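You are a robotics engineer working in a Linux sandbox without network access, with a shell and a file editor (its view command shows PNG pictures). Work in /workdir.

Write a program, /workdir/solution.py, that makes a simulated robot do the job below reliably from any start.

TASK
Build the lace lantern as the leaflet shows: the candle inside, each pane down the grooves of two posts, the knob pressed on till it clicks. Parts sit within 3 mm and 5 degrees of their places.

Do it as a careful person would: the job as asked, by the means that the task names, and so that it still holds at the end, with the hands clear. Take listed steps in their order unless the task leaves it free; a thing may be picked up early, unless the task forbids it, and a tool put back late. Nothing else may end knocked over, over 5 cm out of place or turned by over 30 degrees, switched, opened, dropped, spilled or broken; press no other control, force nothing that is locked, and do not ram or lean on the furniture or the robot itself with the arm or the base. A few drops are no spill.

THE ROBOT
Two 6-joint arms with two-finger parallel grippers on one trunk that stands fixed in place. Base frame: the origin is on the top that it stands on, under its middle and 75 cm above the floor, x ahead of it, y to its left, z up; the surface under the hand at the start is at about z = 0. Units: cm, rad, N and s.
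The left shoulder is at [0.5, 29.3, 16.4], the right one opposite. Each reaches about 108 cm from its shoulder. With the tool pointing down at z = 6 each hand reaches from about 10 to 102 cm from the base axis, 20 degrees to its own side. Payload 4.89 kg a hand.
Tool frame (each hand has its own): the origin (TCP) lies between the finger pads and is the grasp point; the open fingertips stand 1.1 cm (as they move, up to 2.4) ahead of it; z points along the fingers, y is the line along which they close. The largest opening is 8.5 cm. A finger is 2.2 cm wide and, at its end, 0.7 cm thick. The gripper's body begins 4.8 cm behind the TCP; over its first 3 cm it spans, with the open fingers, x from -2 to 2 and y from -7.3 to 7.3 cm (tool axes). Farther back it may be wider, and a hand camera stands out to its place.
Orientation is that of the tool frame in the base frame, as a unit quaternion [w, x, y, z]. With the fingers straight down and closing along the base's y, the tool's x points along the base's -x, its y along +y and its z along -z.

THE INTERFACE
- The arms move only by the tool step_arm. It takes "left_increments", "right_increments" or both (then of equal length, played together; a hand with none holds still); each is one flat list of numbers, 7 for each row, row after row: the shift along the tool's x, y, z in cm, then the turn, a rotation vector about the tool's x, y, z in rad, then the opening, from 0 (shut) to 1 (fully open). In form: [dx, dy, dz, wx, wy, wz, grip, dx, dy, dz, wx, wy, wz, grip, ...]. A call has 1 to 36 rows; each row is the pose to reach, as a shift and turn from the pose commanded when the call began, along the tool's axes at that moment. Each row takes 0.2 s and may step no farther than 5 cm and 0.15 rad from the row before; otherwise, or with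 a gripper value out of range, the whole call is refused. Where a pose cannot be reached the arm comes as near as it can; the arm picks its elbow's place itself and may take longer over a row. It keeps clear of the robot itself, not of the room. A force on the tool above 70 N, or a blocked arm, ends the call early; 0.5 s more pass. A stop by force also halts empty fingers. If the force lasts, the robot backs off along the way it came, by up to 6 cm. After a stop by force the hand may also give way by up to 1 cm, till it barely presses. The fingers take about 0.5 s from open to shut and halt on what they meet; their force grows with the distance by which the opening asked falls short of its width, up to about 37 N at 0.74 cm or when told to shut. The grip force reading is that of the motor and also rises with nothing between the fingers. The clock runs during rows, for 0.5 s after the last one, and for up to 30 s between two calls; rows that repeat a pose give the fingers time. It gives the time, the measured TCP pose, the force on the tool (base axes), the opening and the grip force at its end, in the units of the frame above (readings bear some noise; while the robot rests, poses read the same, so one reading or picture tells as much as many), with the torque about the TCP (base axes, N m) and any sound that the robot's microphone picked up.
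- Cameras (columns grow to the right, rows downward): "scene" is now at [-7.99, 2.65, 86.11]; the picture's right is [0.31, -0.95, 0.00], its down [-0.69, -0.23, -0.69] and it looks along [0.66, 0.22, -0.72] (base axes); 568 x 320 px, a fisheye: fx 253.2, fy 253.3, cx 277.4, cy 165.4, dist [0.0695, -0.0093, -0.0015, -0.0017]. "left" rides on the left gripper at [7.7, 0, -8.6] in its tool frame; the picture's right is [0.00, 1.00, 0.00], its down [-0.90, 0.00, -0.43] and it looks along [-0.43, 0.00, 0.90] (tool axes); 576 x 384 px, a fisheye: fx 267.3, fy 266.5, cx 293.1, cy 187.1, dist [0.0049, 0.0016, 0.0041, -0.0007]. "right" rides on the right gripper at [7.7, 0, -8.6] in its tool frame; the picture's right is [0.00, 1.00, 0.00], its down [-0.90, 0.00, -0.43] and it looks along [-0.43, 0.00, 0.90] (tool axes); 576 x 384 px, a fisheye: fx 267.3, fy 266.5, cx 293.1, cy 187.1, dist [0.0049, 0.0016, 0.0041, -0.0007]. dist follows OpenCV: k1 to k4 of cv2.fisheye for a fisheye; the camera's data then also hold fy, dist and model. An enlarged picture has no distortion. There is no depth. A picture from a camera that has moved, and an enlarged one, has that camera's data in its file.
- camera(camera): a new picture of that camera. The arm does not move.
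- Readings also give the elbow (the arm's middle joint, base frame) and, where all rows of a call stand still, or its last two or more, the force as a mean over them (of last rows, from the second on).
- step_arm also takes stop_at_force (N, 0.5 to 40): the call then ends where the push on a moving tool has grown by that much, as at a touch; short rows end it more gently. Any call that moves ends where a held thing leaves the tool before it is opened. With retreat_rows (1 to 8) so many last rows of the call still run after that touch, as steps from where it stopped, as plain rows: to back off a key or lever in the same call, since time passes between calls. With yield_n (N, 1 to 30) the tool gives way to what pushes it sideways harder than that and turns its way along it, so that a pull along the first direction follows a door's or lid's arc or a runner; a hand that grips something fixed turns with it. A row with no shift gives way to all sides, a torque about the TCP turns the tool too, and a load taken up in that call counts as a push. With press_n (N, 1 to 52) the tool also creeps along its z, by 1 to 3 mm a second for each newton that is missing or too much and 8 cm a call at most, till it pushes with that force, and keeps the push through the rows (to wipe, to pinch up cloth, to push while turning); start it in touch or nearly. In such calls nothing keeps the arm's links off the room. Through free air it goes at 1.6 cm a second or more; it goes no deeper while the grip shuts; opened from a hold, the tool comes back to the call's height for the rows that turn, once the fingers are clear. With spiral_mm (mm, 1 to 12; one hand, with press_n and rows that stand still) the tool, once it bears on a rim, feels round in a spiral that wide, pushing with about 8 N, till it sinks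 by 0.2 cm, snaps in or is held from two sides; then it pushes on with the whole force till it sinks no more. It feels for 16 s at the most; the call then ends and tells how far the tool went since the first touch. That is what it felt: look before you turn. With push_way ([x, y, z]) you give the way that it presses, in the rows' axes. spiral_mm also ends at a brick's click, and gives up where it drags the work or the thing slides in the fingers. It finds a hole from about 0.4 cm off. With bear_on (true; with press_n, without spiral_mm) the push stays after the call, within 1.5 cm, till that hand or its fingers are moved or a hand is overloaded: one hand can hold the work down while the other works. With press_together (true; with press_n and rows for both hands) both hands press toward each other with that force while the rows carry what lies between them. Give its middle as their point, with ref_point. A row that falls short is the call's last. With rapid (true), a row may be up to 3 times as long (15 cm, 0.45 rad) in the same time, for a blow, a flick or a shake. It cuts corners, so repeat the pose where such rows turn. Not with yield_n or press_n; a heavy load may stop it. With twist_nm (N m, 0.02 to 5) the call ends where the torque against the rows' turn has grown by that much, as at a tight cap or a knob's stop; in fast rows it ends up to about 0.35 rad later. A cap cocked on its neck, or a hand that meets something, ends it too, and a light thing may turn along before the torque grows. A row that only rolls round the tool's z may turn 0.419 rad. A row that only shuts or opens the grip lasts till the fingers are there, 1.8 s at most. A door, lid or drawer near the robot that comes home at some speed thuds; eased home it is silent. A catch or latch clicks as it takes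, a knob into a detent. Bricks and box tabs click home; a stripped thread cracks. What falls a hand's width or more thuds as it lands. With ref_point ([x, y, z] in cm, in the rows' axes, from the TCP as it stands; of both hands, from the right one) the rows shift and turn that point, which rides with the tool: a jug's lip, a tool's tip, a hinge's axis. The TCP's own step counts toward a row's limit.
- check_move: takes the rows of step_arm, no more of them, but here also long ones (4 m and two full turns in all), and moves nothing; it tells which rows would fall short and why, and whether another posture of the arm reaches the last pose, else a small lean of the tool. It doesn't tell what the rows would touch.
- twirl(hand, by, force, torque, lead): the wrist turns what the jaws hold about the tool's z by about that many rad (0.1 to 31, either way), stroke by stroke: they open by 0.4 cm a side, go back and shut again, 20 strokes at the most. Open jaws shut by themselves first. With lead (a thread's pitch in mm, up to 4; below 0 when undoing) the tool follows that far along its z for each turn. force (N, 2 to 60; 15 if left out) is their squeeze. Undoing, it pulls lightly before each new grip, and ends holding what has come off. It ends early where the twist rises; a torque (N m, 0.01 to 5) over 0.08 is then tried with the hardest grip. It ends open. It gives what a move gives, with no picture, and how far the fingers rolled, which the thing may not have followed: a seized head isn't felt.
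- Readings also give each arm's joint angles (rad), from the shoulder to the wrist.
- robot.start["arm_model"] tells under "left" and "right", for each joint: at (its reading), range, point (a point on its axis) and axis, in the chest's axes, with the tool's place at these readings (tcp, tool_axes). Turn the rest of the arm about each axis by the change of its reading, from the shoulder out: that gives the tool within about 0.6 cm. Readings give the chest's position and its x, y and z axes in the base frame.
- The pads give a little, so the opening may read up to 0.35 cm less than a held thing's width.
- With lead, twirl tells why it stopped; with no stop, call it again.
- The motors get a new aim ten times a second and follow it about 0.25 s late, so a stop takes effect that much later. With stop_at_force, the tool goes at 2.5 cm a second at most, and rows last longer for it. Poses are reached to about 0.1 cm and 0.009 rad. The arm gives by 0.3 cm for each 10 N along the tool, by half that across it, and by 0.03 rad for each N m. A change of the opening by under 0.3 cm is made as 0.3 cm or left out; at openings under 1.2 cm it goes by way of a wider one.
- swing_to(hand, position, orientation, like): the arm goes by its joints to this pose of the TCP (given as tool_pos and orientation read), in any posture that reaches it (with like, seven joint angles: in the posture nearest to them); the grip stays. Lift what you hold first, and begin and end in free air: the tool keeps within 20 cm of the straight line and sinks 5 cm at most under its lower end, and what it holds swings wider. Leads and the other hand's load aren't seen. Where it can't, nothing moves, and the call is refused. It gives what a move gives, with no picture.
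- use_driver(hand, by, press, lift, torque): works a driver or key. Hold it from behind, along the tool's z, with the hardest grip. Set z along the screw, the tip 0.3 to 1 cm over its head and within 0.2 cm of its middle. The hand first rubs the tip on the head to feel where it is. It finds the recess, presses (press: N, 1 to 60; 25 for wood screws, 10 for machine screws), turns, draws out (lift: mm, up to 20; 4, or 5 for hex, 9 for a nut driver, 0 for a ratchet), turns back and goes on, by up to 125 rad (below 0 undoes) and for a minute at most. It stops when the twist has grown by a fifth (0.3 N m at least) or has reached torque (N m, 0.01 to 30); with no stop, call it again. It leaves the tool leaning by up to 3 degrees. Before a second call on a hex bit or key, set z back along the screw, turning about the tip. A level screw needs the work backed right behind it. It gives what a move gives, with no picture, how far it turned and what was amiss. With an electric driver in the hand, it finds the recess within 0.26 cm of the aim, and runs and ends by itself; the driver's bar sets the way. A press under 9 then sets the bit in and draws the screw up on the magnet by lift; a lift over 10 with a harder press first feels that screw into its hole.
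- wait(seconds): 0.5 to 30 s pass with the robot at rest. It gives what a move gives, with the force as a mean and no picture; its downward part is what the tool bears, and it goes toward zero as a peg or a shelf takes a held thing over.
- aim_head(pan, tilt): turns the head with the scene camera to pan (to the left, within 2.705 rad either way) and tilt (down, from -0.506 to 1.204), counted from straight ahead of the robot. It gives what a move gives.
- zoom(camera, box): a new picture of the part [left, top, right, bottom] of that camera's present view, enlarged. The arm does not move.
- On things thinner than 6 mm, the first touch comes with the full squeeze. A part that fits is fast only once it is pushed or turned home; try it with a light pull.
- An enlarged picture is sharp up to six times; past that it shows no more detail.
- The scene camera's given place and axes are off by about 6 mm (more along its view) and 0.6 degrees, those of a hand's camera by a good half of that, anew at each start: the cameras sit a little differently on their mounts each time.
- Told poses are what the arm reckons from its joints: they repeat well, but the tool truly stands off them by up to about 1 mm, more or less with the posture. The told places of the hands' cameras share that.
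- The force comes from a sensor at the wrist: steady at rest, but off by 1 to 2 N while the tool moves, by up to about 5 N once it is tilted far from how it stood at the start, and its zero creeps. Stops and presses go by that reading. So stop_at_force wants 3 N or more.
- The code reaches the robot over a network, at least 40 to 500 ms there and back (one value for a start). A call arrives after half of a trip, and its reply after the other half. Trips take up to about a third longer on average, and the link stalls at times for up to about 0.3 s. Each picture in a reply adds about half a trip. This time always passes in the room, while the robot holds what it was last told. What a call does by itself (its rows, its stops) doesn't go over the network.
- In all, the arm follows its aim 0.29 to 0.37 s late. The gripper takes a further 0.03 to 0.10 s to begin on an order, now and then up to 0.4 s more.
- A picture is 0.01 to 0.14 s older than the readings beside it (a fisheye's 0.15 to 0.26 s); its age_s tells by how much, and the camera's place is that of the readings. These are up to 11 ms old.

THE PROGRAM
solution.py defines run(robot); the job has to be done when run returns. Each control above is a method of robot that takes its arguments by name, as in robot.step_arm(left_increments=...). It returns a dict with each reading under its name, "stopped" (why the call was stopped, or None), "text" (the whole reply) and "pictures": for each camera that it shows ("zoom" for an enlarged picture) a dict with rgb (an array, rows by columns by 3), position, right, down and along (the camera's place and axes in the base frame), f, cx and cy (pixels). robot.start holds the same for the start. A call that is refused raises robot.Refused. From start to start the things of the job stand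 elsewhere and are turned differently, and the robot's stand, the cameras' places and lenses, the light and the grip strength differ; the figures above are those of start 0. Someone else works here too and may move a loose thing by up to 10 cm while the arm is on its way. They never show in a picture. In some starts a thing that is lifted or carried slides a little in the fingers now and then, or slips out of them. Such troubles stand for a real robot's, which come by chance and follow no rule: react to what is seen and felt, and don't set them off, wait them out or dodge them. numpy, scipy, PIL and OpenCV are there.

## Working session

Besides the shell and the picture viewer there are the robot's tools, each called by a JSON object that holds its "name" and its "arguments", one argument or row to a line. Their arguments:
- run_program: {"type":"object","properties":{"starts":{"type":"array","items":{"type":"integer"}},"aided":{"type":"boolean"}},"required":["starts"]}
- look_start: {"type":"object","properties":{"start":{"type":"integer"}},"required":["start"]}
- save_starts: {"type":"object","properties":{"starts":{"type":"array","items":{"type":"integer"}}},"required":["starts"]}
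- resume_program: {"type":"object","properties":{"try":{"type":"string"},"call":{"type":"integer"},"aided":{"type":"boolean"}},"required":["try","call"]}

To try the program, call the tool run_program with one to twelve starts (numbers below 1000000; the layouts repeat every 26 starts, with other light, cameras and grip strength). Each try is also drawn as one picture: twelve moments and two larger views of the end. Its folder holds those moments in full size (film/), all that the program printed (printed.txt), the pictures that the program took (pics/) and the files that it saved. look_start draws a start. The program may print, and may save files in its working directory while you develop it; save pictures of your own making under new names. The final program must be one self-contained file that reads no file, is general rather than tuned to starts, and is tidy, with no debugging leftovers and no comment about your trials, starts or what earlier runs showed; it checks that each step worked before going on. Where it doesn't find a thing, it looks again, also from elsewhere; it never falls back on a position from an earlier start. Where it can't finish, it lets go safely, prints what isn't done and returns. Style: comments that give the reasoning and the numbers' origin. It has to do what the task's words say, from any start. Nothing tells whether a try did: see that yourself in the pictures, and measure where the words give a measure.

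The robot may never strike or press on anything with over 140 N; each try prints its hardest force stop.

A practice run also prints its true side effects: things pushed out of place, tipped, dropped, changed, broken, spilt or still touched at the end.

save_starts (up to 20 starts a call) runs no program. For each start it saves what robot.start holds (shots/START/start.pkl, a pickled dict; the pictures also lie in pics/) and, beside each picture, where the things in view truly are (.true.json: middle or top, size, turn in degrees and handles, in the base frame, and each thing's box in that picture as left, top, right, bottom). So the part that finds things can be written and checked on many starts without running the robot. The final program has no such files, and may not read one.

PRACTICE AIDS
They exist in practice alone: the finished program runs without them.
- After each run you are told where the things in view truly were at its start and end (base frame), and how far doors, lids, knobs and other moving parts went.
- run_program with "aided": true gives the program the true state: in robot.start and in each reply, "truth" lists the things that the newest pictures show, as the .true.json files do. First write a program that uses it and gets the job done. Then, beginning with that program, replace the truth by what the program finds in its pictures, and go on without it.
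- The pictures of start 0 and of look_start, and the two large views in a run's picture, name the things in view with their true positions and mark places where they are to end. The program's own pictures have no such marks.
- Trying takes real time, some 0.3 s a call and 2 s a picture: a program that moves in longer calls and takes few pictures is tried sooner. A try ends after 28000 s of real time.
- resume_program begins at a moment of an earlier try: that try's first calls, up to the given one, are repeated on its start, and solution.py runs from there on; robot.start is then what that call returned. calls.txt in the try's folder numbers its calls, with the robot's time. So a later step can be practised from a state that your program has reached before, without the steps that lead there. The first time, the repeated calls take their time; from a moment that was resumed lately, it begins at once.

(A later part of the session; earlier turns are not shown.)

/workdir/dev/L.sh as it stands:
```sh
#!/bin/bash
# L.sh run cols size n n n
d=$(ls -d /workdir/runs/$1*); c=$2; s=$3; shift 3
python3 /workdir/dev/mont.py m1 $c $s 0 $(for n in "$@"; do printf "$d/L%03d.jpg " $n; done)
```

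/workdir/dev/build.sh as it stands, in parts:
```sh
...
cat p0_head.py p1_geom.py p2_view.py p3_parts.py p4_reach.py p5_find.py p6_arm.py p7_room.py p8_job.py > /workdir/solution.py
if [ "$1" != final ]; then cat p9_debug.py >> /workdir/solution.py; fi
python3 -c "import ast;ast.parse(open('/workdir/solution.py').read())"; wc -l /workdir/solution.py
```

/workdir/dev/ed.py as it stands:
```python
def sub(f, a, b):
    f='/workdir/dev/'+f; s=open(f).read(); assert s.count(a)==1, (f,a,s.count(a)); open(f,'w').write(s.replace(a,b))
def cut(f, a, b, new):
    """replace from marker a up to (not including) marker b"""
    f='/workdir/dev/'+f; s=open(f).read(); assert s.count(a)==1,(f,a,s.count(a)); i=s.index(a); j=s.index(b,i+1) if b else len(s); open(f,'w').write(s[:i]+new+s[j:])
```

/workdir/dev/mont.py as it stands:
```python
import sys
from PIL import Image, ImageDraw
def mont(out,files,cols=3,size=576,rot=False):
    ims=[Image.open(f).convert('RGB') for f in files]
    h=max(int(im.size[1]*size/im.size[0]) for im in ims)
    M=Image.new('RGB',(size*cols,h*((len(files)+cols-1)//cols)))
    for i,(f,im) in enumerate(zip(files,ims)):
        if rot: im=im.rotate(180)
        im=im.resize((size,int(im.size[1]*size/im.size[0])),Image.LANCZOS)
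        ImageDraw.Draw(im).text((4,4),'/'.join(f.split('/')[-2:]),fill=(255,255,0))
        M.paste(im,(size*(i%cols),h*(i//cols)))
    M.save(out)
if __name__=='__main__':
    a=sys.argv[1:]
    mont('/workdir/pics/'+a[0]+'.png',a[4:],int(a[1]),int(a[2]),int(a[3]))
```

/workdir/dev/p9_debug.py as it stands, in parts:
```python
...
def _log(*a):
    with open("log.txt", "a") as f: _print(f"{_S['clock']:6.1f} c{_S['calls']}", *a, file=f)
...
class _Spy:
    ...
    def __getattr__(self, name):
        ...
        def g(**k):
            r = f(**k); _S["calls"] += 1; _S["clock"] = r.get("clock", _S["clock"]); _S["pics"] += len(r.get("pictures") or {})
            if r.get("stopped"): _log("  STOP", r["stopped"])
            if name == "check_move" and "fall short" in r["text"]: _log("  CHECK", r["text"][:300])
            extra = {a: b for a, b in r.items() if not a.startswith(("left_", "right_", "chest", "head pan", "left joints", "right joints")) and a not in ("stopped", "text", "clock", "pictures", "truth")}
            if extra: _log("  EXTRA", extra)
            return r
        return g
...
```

View /workdir/runs/018_start2/film.png

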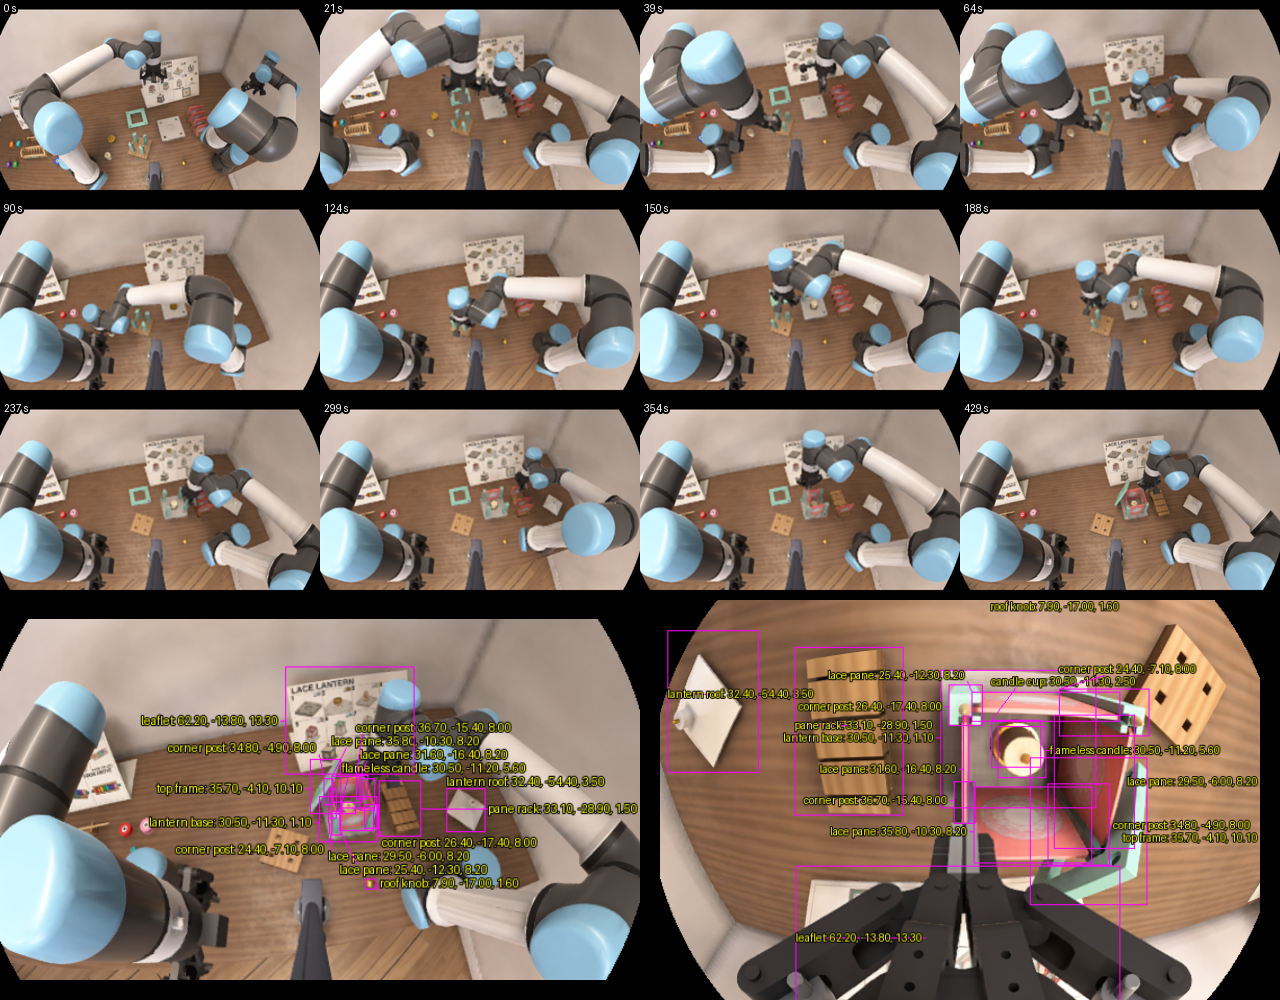

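```bash
cd /workdir/dev; python3 - <<'EOF'
from ed import *
cut('p9_debug.py','            extra = {a: b','            return r','''            extra = {a: b for a, b in r.items() if a == "heard" or "out of reach" in a}
            if extra: _log("  EXTRA", extra)
''')
sub('p9_debug.py','''if r.get("stopped"): _log("  STOP", r["stopped"])''','''if r.get("stopped") and "as much as was asked" not in r["stopped"]: _log("  STOP", r["stopped"])''')
EOF
cd ../runs; for r in 018_start*; do sed -i '/EXTRA {.\([0-9]\|taken\|every\|stopped\)/d; /as much as was asked/d; /^left_/d; /^right_/d; /^chest/d' $r/log.txt; done
grep -h "touched" 018_start9/log.txt 018_start3/log.txt | cut -c1-100; grep "build_in pane left" -A12 018_start9/log.txt | cut -c1-170; grep "pane rack\|panex1" 018_start10/log.txt | head -8 | cut -c1-150; cd ../dev; ./L.sh 018_start10 4 480 86 87 92 93
```

```text
  59.5 c52    touched True proud 0.43 off [0.06 0.05] force [-0.9  0.8 -0.1]
  65.7 c57    touched True proud 0.36 off [0.03 0.02] force [-0.4  0.9  0.9]
  72.4 c62    touched True proud 0.02 off [0.04 0.04] force [-0.5  1.   1.1]
 107.2 c86    touched True proud -0.15 off [0.06 0.08] force [-0.5  0.4  0.8]
 133.7 c106    touched True proud 0.08 off [-0.02 -0.01] force [-0.5  0.7  1.3]
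 159.3 c126    touched True proud 0.11 off [-0.03 -0.02] force [-0.6  0.8  1.1]
 188.0 c146    touched True proud 0.10 off [-0.01  0.04] force [-0.3  1.   1.1]
 221.0 c168    touched True proud 0.11 off [ 0.01 -0.04] force [-0.3  0.3  1. ]
 255.3 c190    touched True proud 0.06 off [-0.03 -0.06] force [-0.8  0.8  0.9]
 289.5 c212    touched True proud 0.09 off [-0.06 -0.  ] force [-0.3  0.5  1.2]
 325.1 c234    touched True proud 0.00 off [-0.06 -0.04] force [-0.3  0.6  0.2]
 381.4 c271    touched True proud 1.43 off [ 0.12 -0.01] force [-0.5  0.8  1.1]
 398.8 c277    touched True proud 1.44 off [ 0.09 -0.02] force [-0.4  0.4  0.9]
 416.1 c283    touched True proud 1.34 off [0.09 0.01] force [-0.5  2.4  1.6]
 433.6 c289    touched True proud 1.32 off [0.15 0.02] force [-0.6  0.9  1.3]
 465.7 c310    touched True proud -0.06 off [-0.   -0.02] force [-0.1  0.7  0.5]
 492.4 c330    touched True proud 0.03 off [-0.05  0.04] force [-0.5  0.7  1.3]
 527.5 c354    touched True proud 0.30 off [0.04 0.02] force [ 0.  -0.1  1. ]
 132.4 c95    touched True proud 0.05 off [-0.05 -0.01] force [-0.6  0.   0.9]
 162.8 c115    touched True proud 0.08 off [-0.02 -0.07] force [-1.1 -0.9  1. ]
 197.3 c135    touched True proud 0.12 off [ 0.01 -0.03] force [0.  0.2 0.9]
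 234.7 c155    touched True proud 0.08 off [-0.02 -0.03] force [-0.4  0.4  0.8]
 268.1 c175    touched True proud 0.09 off [0.01 0.01] force [0.4 0.5 1. ]
 307.1 c195    touched True proud 0.12 off [-0.03 -0.02] force [-0.5 -0.8  0.9]
 348.6 c217    touched True proud 0.07 off [ 0.   -0.04] force [ 0.4 -0.1  1. ]
 390.2 c239    touched True proud 0.05 off [ 0.03 -0.02] force [0.2 0.1 1. ]
 434.2 c261    touched True proud 0.21 off [ 0.03 -0.02] force [ 0.1 -0.4  0.7]
 479.9 c283    touched True proud 0.06 off [-0.01  0.02] force [0.5 0.2 2. ]
 515.0 c303    touched True proud 0.03 off [0.02 0.03] force [0.  0.4 1.3]
 551.7 c323    touched True proud 0.10 off [0.02 0.02] force [1.1 0.8 1.2]
 585.2 c343    touched True proud 0.25 off [ 0.01 -0.03] force [0.4 0.  1.5]
 365.1 c263 build_in pane left slot 3 width 0.29 [25.33 -12.01 13.07 yaw 101.2 tilt 14.3]
 369.0 c266   loc#136 p72 panex1 fit 0.44 col 0.45 d [0.01 0.02 0.  ] [ 6. -0. -9.] -> [25.28 -12.13 18.29 yaw 101.9 tilt 0.8]
 369.0 c266   loc#137 p72 panex1 fit 0.52 col 0.57 d [ 0.25 -0.   -0.02] [ 1. 14.  2.] -> [25.19 -11.74 18.24 yaw 101.7 tilt 1.0]
 369.0 c266   loc#138 p72 basex10 fit 0.60 col 0.60 d [-0.12  0.04  0.  ] [ 0.  0. -1.] -> [30.34 -11.13 -0.00 yaw 11.1 tilt 0.0]
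 369.0 c266   loc#139 p72 basex10 fit 0.60 col 0.60 d [-0.01  0.01 -0.  ] [ 0.  0. -1.] -> [30.33 -11.12 -0.00 yaw 11.1 tilt 0.0]
 371.3 c267   go left [ 0.   -0.07 -0.06] [-4.24 -1.83  1.55] w 0.29 f [-0.2  0.4  0.4]
 371.3 c268   loc#140 p73 panex1 fit 0.50 col 0.51 d [-0.02  0.01 -0.01] [ 2. -0.  3.] -> [25.26 -12.15 15.86 yaw 101.0 tilt 0.4]
 371.3 c268   loc#141 p73 panex1 fit 0.54 col 0.61 d [ 0.28 -0.   -0.29] [  3. -34.   2.] -> [25.23 -12.16 16.06 yaw 100.8 tilt 1.9]
 371.3 c268   loc#142 p73 basex10 fit 0.62 col 0.64 d [ 0.06 -0.03 -0.  ] [ 0.  0. -1.] -> [30.40 -11.15 -0.00 yaw 11.1 tilt 0.0]
 371.3 c268   loc#143 p73 basex10 fit 0.62 col 0.64 d [ 0. -0. -0.] [ 0.  0. -0.] -> [30.40 -11.15 -0.00 yaw 11.1 tilt 0.0]
 372.9 c269   go left [-0.02 -0.02 -0.06] [-6.19 -1.77 -0.19] w 0.29 f [-0.2  0.1  0. ]
 381.4 c271    touched True proud 1.43 off [ 0.12 -0.01] force [-0.5  0.8  1.1]
 387.4 c272   go left [-0.04  0.01  0.06] [-1.56  7.35 -2.05] w 0.29 f [ 0.2 -0.2 -0.7]
   1.4 c1 scan scene missing ['leaflet', 'base', 'frame', 'pane rack', 'post board', 'roof', 'candle', 'cup', 'knob']
   1.4 c6   loc#4 p5 pane rackx5 fit 0.48 col 0.74 d [-1.6  -0.18 -0.38] [   0.    0. -186.] -> [23.68 -20.10 -0.38 yaw 120.0 tilt 0.0]
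 215.0 c152   loc#86 p45 pane rackx5 fit 0.50 col 0.91 d [-0.78  0.89  0.13] [ 0.  0. -5.] -> [23.30 -21.23 0.13 yaw 119.7 tilt 0.0]
 217.4 c155   loc#87 p46 panex1 fit 0.36 col 0.89 d [ 0.27 -0.02 -0.  ] [  0.   0. -10.] -> [29.04 -17.63 0.60 yaw 119.1 tilt 0.0]
 217.4 c155 scan right missing ['pane rack']
 217.4 c157   loc#88 p48 pane rackx5 fit 0.13 col 0.75 d [-0.1  -1.61  0.04] [   0.    0. -206.] -> [21.15 -20.98 0.04 yaw 15.7 tilt 0.0]
 217.4 c157 scan scene missing ['pane rack']
 217.4 c159   loc#89 p50 pane rackx5 fit 0.21 col 0.62 d [-1.56 -0.25 -0.  ] [   0.    0. -165.] -> [22.82 -18.86 -0.00 yaw 128.1 tilt 0.0]
```

View /workdir/pics/m1.png

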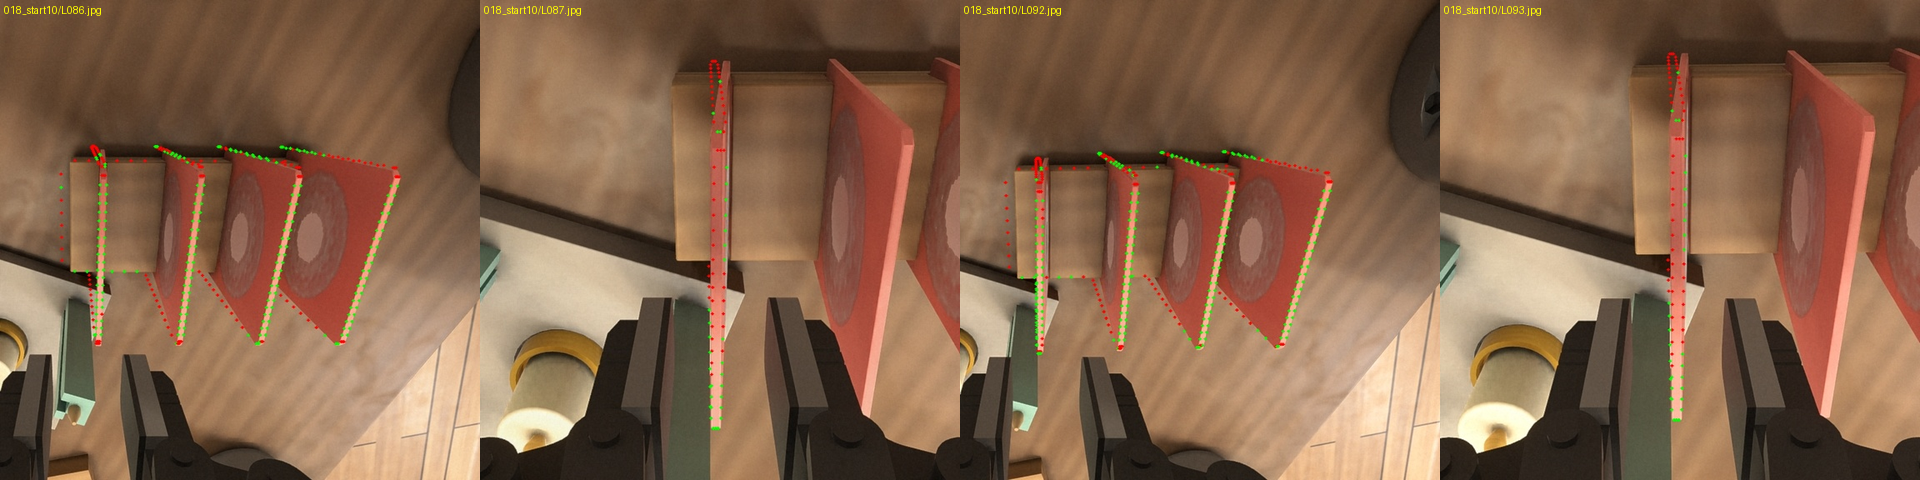

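```bash
cd /workdir/dev; wc -l p*.py; cat build.sh; cat p0_head.py p1_geom.py p2_view.py
```

```text
    1 p0_head.py
   65 p1_geom.py
  269 p2_view.py
  204 p3_parts.py
  209 p4_reach.py
  191 p5_find.py
  178 p6_arm.py
  249 p7_room.py
  330 p8_job.py
   92 p9_debug.py
 1788 total
#!/bin/bash
cd /workdir/dev
cat p0_head.py p1_geom.py p2_view.py p3_parts.py p4_reach.py p5_find.py p6_arm.py p7_room.py p8_job.py > /workdir/solution.py
if [ "$1" != final ]; then cat p9_debug.py >> /workdir/solution.py; fi
python3 -c "import ast;ast.parse(open('/workdir/solution.py').read())"; wc -l /workdir/solution.py
"""Builds the lace lantern."""
import itertools

import cv2
import numpy as np
from numpy.linalg import inv as inverse
from scipy.spatial.transform import Rotation

# --------------------------------------------------------------------------
# Poses: 4 x 4 matrices, in cm
# --------------------------------------------------------------------------

UP = np.array([0.0, 0.0, 1.0])
QUARTER = np.pi / 2


def pose(position=(0, 0, 0), turn=(0, 0, 0)):
    """The pose at a position, turned by a rotation vector."""
    T = np.eye(4)
    angle = np.linalg.norm(turn)
    if angle > 0:
        T[:3, :3] = cv2.Rodrigues(np.asarray(turn, float))[0]
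    T[:3, 3] = position
    return T


def level(x, y, z, yaw=0.0):
    return pose((x, y, z), (0, 0, yaw))


def carry(T, points):
    return np.asarray(points, float) @ T[:3, :3].T + T[:3, 3]


def shifted(T, shift):
    result = T.copy()
    result[:3, 3] += shift
    return result


def turn_of(T):
    return Rotation.from_matrix(T[:3, :3]).as_rotvec()


def yaw_of(T):
    return np.arctan2(T[1, 0], T[0, 0])


def tilt_of(T):
    return np.arccos(np.clip(T[2, 2], -1, 1))


def wrap(angle, period=2 * np.pi):
    return (angle + period / 2) % period - period / 2


def unit(vectors):
    vectors = np.asarray(vectors, float)
    return vectors / np.maximum(np.linalg.norm(vectors, axis=-1, keepdims=True), 1e-12)


def fingers_down(position, yaw, lean=0.0):
    """Tool pose with the fingers down; its camera is on the side opposite to the heading `yaw`.

    A positive lean turns the fingers, about their closing line, toward the camera's side."""
    return level(*position, yaw) @ pose(turn=(0, np.pi + lean, 0))


# --------------------------------------------------------------------------
# Pictures
# --------------------------------------------------------------------------

class View:
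    """A picture with its camera. `told` is the camera's pose as the robot gives it."""

    def __init__(self, picture, mount=np.eye(4)):
        self.rgb = np.asarray(picture["rgb"])
        self.told = np.eye(4)
        axes = np.column_stack([picture["right"], picture["down"], picture["along"]])
        left, _, right = np.linalg.svd(axes)
        self.told[:3, :3], self.told[:3, 3] = left @ right, picture["position"]
        self.focal = np.array([picture["f"], picture.get("fy", picture["f"])], float)
        self.centre = np.array([picture["cx"], picture["cy"]], float)
        self.fisheye = np.asarray(picture["dist"]) if picture.get("model") == "fisheye" else None
        self.size = np.array(self.rgb.shape[1::-1])
        self.smooth = cv2.GaussianBlur(self.rgb.astype(np.float32), (0, 0), 0.8)
        self.screens, self.table = [], None
        self.remount(mount)

    def remount(self, mount):
        self.camera = self.told @ mount
        self.eye = self.camera[:3, 3]

    def project(self, points):
        local = (np.asarray(points, float) - self.eye) @ self.camera[:3, :3]
        if self.fisheye is None:
            scale = 1 / np.maximum(local[..., 2], 1e-3)
        else:
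            radius = np.maximum(np.hypot(local[..., 0], local[..., 1]), 1e-9)
            angle = np.minimum(np.arctan2(radius, local[..., 2]), 1.45)
            scale = self.bent(angle) / radius
        return local[..., :2] * scale[..., None] * self.focal + self.centre

    def bent(self, angle):
        k, square = self.fisheye, angle * angle
        return angle * (1 + square * (k[0] + square * (k[1] + square * (k[2] + square * k[3]))))

    def rays(self, pixels):
        flat = (np.asarray(pixels, float) - self.centre) / self.focal
        if self.fisheye is not None:
            radius = np.maximum(np.linalg.norm(flat, axis=-1), 1e-9)
            angles = np.linspace(0, 1.45, 300)
            flat = flat * (np.tan(np.interp(radius, self.bent(angles), angles)) / radius)[..., None]
        return unit(np.concatenate([flat, np.ones_like(flat[..., :1])], -1) @ self.camera[:3, :3].T)

    def on_plane(self, pixels, height):
        rays = self.rays(pixels)
        return self.eye + rays * ((height - self.eye[2]) / np.minimum(rays[..., 2], -1e-3))[..., None]

    def holds(self, pixels, border=2):
        return np.all((pixels >= border) & (pixels <= self.size - 1 - border), axis=-1)

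    def pixels_per_cm(self, point):
        return self.focal[0] / np.linalg.norm(point - self.eye)

    def shows(self, points, screens=(), grow=0.03):
        """Which points lie in the picture with neither the robot nor one of `screens` before them."""
        shown = self.holds(self.project(points), 3)
        if self.fisheye is not None:
            shown &= unit(points - self.eye) @ self.camera[:3, 2] > 0.55      # the lens's circle ends at 1 rad
        for screen in [*self.screens, *screens]:
            shown[shown] = ~screen.hides(points[shown], self.eye, grow)
        return shown

    def colour(self, name):
        """Where the picture has a colour class. Ratios to the table top's colour cancel the camera's cast."""
        red, green, blue = np.moveaxis(np.log(self.smooth + 4), 2, 0)
        warm, cold = red - green - self.table[0], blue - green - self.table[1]
        return {"wood": (np.abs(warm) < 0.1) & (np.abs(cold) < 0.12) & (green > np.log(35)),
                "pale": (warm < -0.11) & (warm > -0.38) & (cold > -0.05) & (green > np.log(95)),
                "mint": (warm < -0.37) & (green > np.log(50)) & (cold < 0.32),
                "gold": (cold < -0.22) & (warm < 0.25) & (green > np.log(35)),
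                "red": (warm + cold > 0.12) & (warm > -0.08) & (green > np.log(30))}[name]


def sample(image, pixels):
    """Bilinear samples of an image at an array of pixels of any shape."""
    flat = np.asarray(pixels, np.float32).reshape(-1, 2)
    padded = np.zeros((-(-max(len(flat), 1) // 1024) * 1024, 2), np.float32)
    padded[:len(flat)] = flat
    values = cv2.remap(image, padded.reshape(-1, 1024, 2), None, cv2.INTER_LINEAR,
                       borderMode=cv2.BORDER_REPLICATE)
    return values.reshape((-1,) + image.shape[2:])[:len(flat)].reshape(pixels.shape[:-1] + image.shape[2:])


# --------------------------------------------------------------------------
# Shapes: the edges a part shows and the solids that hide things behind them
# --------------------------------------------------------------------------

class Solid:
    """A convex solid, normals . x <= offsets."""

    def __init__(self, normals, offsets):
        self.normals, self.offsets = np.asarray(normals, float), np.asarray(offsets, float)

    @staticmethod
    def box(low, high):
        return Solid(np.vstack([np.eye(3), -np.eye(3)]), np.r_[high, -np.asarray(low, float)])

    @staticmethod
    def taper(sides, radius0, z0, radius1, z1):
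        """A frustum about z; the radii reach to the middles of its sides."""
        angles = 2 * np.pi * np.arange(sides) / sides
        slope = (radius1 - radius0) / (z1 - z0)
        normals = np.c_[np.cos(angles), np.sin(angles), np.full(sides, -slope)] / np.hypot(1, slope)
        offsets = np.full(sides, (radius0 - slope * z0) / np.hypot(1, slope))
        return Solid(np.vstack([normals, UP, -UP]), np.r_[offsets, z1, -z0])

    def moved(self, T):
        normals = self.normals @ T[:3, :3].T
        return Solid(normals, self.offsets + normals @ T[:3, 3])

    def hides(self, points, eye, grow=0.0):
        """Whether the lines from the points to the eye pass through the solid."""
        room = self.offsets + grow - points @ self.normals.T
        rate = (eye - points) @ self.normals.T
        when = room / np.where(np.abs(rate) < 1e-9, 1e-9, rate)
        enter = np.where(rate < 0, when, 0).max(-1)
        leave = np.where(rate >= 0, when, 1).min(-1)
        return np.maximum(enter, 0) < np.minimum(leave, 1)


class Balls:
    """Spheres that hide things, for the robot's own links."""

    def __init__(self, middles, radii):
        self.middles, self.radii = middles, radii

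    def hides(self, points, eye, grow=0.0):
        sight, middles = points - eye, self.middles - eye
        length = np.linalg.norm(sight, axis=1, keepdims=True)
        along = np.clip(sight / length @ middles.T, 0, None)
        nearest = np.minimum(along, length)
        gap = np.sum(middles ** 2, 1) - along ** 2 + (along - nearest) ** 2
        return np.any(gap < (self.radii + grow) ** 2, axis=1)


class Shape:
    def __init__(self):
        self.points, self.tangents = np.zeros((0, 3)), np.zeros((0, 3))
        self.barrels, self.solids = [], []

    def line(self, start, end, step):
        """An edge, sampled away from its ends, where other edges disturb the picture."""
        start, end = np.asarray(start, float), np.asarray(end, float)
        count = max(2, int(round(np.linalg.norm(end - start) / step)))
        share = (np.arange(count) + 1) / (count + 1)
        self.add(start + share[:, None] * (end - start), np.tile(unit(end - start), (count, 1)))

    def loop(self, corners, step):
        for start, end in zip(corners, np.roll(corners, -1, axis=0)):
            self.line(start, end, step)

    def ring(self, radius, z, count, x=0.0, y=0.0):
        angles = 2 * np.pi * np.arange(count) / count
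        cos, sin = np.cos(angles), np.sin(angles)
        self.add(np.c_[x + radius * cos, y + radius * sin, np.full(count, z)], np.c_[-sin, cos, 0 * cos])

    def barrel(self, radius0, z0, radius1, z1, count):
        """A round wall about z: its outline depends on where it is seen from."""
        self.barrels.append((radius0, z0, radius1, z1, count))
        self.solids.append(Solid.taper(20, radius0 * 0.985, z0, radius1 * 0.985, z1))

    def add(self, points, tangents):
        self.points = np.vstack([self.points, points])
        self.tangents = np.vstack([self.tangents, tangents])

    def edges(self, eye):
        """Edge points and directions that the shape itself leaves in view of an eye in its frame."""
        points, tangents = [self.points], [self.tangents]
        for radius0, z0, radius1, z1, count in self.barrels:
            at_eye = radius0 + (radius1 - radius0) * (eye[2] - z0) / (z1 - z0)
            distance = np.hypot(eye[0], eye[1])
            if abs(at_eye) < distance:
                share = (np.arange(count) + 1) / (count + 1)
                for side in (-1, 1):
                    angle = np.arctan2(eye[1], eye[0]) + side * np.arccos(at_eye / distance)
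                    way = np.array([np.cos(angle), np.sin(angle), 0])
                    start, end = radius0 * way + z0 * UP, radius1 * way + z1 * UP
                    points.append(start + share[:, None] * (end - start))
                    tangents.append(np.tile(unit(end - start), (count, 1)))
        points, tangents = np.vstack(points), np.vstack(tangents)
        hidden = np.zeros(len(points), bool)
        for solid in self.solids:
            hidden |= solid.hides(points, eye, -0.01)
        return points[~hidden], tangents[~hidden]


def square(half, z, x=0.0, y=0.0):
    return np.array([[x + half, y + half, z], [x - half, y + half, z],
                     [x - half, y - half, z], [x + half, y - half, z]])


# --------------------------------------------------------------------------
# Fitting a shape's edges to pictures
# --------------------------------------------------------------------------

def outline(view, shape, T, screens):
    """A shape's edge points in view, their pixels, the edges' directions there, and the share in view."""
    points, tangents = shape.edges(carry(inverse(T), view.eye))
    world = carry(T, points)
    pixels = view.project(world)
    along = view.project(carry(T, points + 0.01 * tangents)) - pixels
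    shown = view.shows(world, screens)
    # Edges seen nearly end on have no direction in the picture.
    keep = shown & (np.linalg.norm(along, axis=1) > 0.001 * view.pixels_per_cm(T[:3, 3]))
    return points[keep], pixels[keep], unit(along[keep]), shown.mean()


class Match:
    """For each edge point of a shape in view, the picture's edges across it within `reach` px."""

    def __init__(self, view, shape, T, reach, screens=()):
        self.view = view
        self.points, self.pixels, along, self.share = outline(view, shape, T, screens)
        self.normals = np.c_[-along[:, 1], along[:, 0]]
        steps = np.arange(-np.ceil(reach) - 2, np.ceil(reach) + 2.1, 1.0)
        across = self.pixels[:, None] + steps[:, None] * self.normals[:, None]
        profile = sum(sample(view.smooth, across + slide * along[:, None]) for slide in (-1.5, 0, 1.5)) / 3
        slope = np.linalg.norm(profile[:, 2:] - profile[:, :-2], axis=2) / 2
        before, middle, after = slope[:, :-2], slope[:, 1:-1], slope[:, 2:]
        peak = (middle >= before) & (middle > after) & (middle > FAINTEST_EDGE)
        self.offsets = steps[2:-2] + 0.5 * (before - after) / np.minimum(before - 2 * middle + after, -1e-6) * peak
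        self.strength = np.where(peak, middle / (middle + CLEAR_EDGE), 0)

    def shift(self, T):
        """How far, across the edges, the points have moved in the picture at another pose."""
        return np.sum((self.view.project(carry(T, self.points)) - self.pixels) * self.normals, axis=1)

    def misfit(self, T, spread):
        """Distance to each point's likeliest edge, and the weight that this pairing deserves."""
        gaps = self.shift(T)[:, None] - self.offsets
        likely = self.strength / (1 + (gaps / spread) ** 2) ** 2
        best = np.arange(len(gaps)), likely.argmax(axis=1)
        return gaps[best], likely[best]


FAINTEST_EDGE = 2.0     # grey levels per px; grain and wood pattern mostly stay below this
CLEAR_EDGE = 6.0        # an edge this steep gets half of the full weight


def settle(matches, place, start, slack, spread, rounds=6):
    """Gauss-Newton on the numbers x, with a prior of width `slack` about 0.

    place(x) gives the shape's pose for every match. Returns x and its covariance."""
    x, slack = np.array(start, float), np.asarray(slack, float)
    free = np.flatnonzero(slack > 0)
    for _ in range(rounds):
        poses = place(x)
        pairs = [m.misfit(T, spread) for m, T in zip(matches, poses)]
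        gaps, weights = (np.concatenate(column) for column in zip(*pairs))
        here = np.concatenate([m.shift(T) for m, T in zip(matches, poses)])
        columns = []
        for index in free:
            nudged = x.copy()
            nudged[index] += 1e-4
            columns.append((np.concatenate([m.shift(T) for m, T in zip(matches, place(nudged))]) - here) / 1e-4)
        J = np.column_stack(columns)
        weights = weights / spread ** 2
        information = J.T @ (J * weights[:, None]) + np.diag(slack[free] ** -2.0)
        x[free] -= np.linalg.solve(information, J.T @ (weights * gaps) + x[free] / slack[free] ** 2)
    place(x)
    doubt = np.zeros(len(x))
    doubt[free] = np.sqrt(np.diag(np.linalg.inv(information)))
    return x, doubt
```

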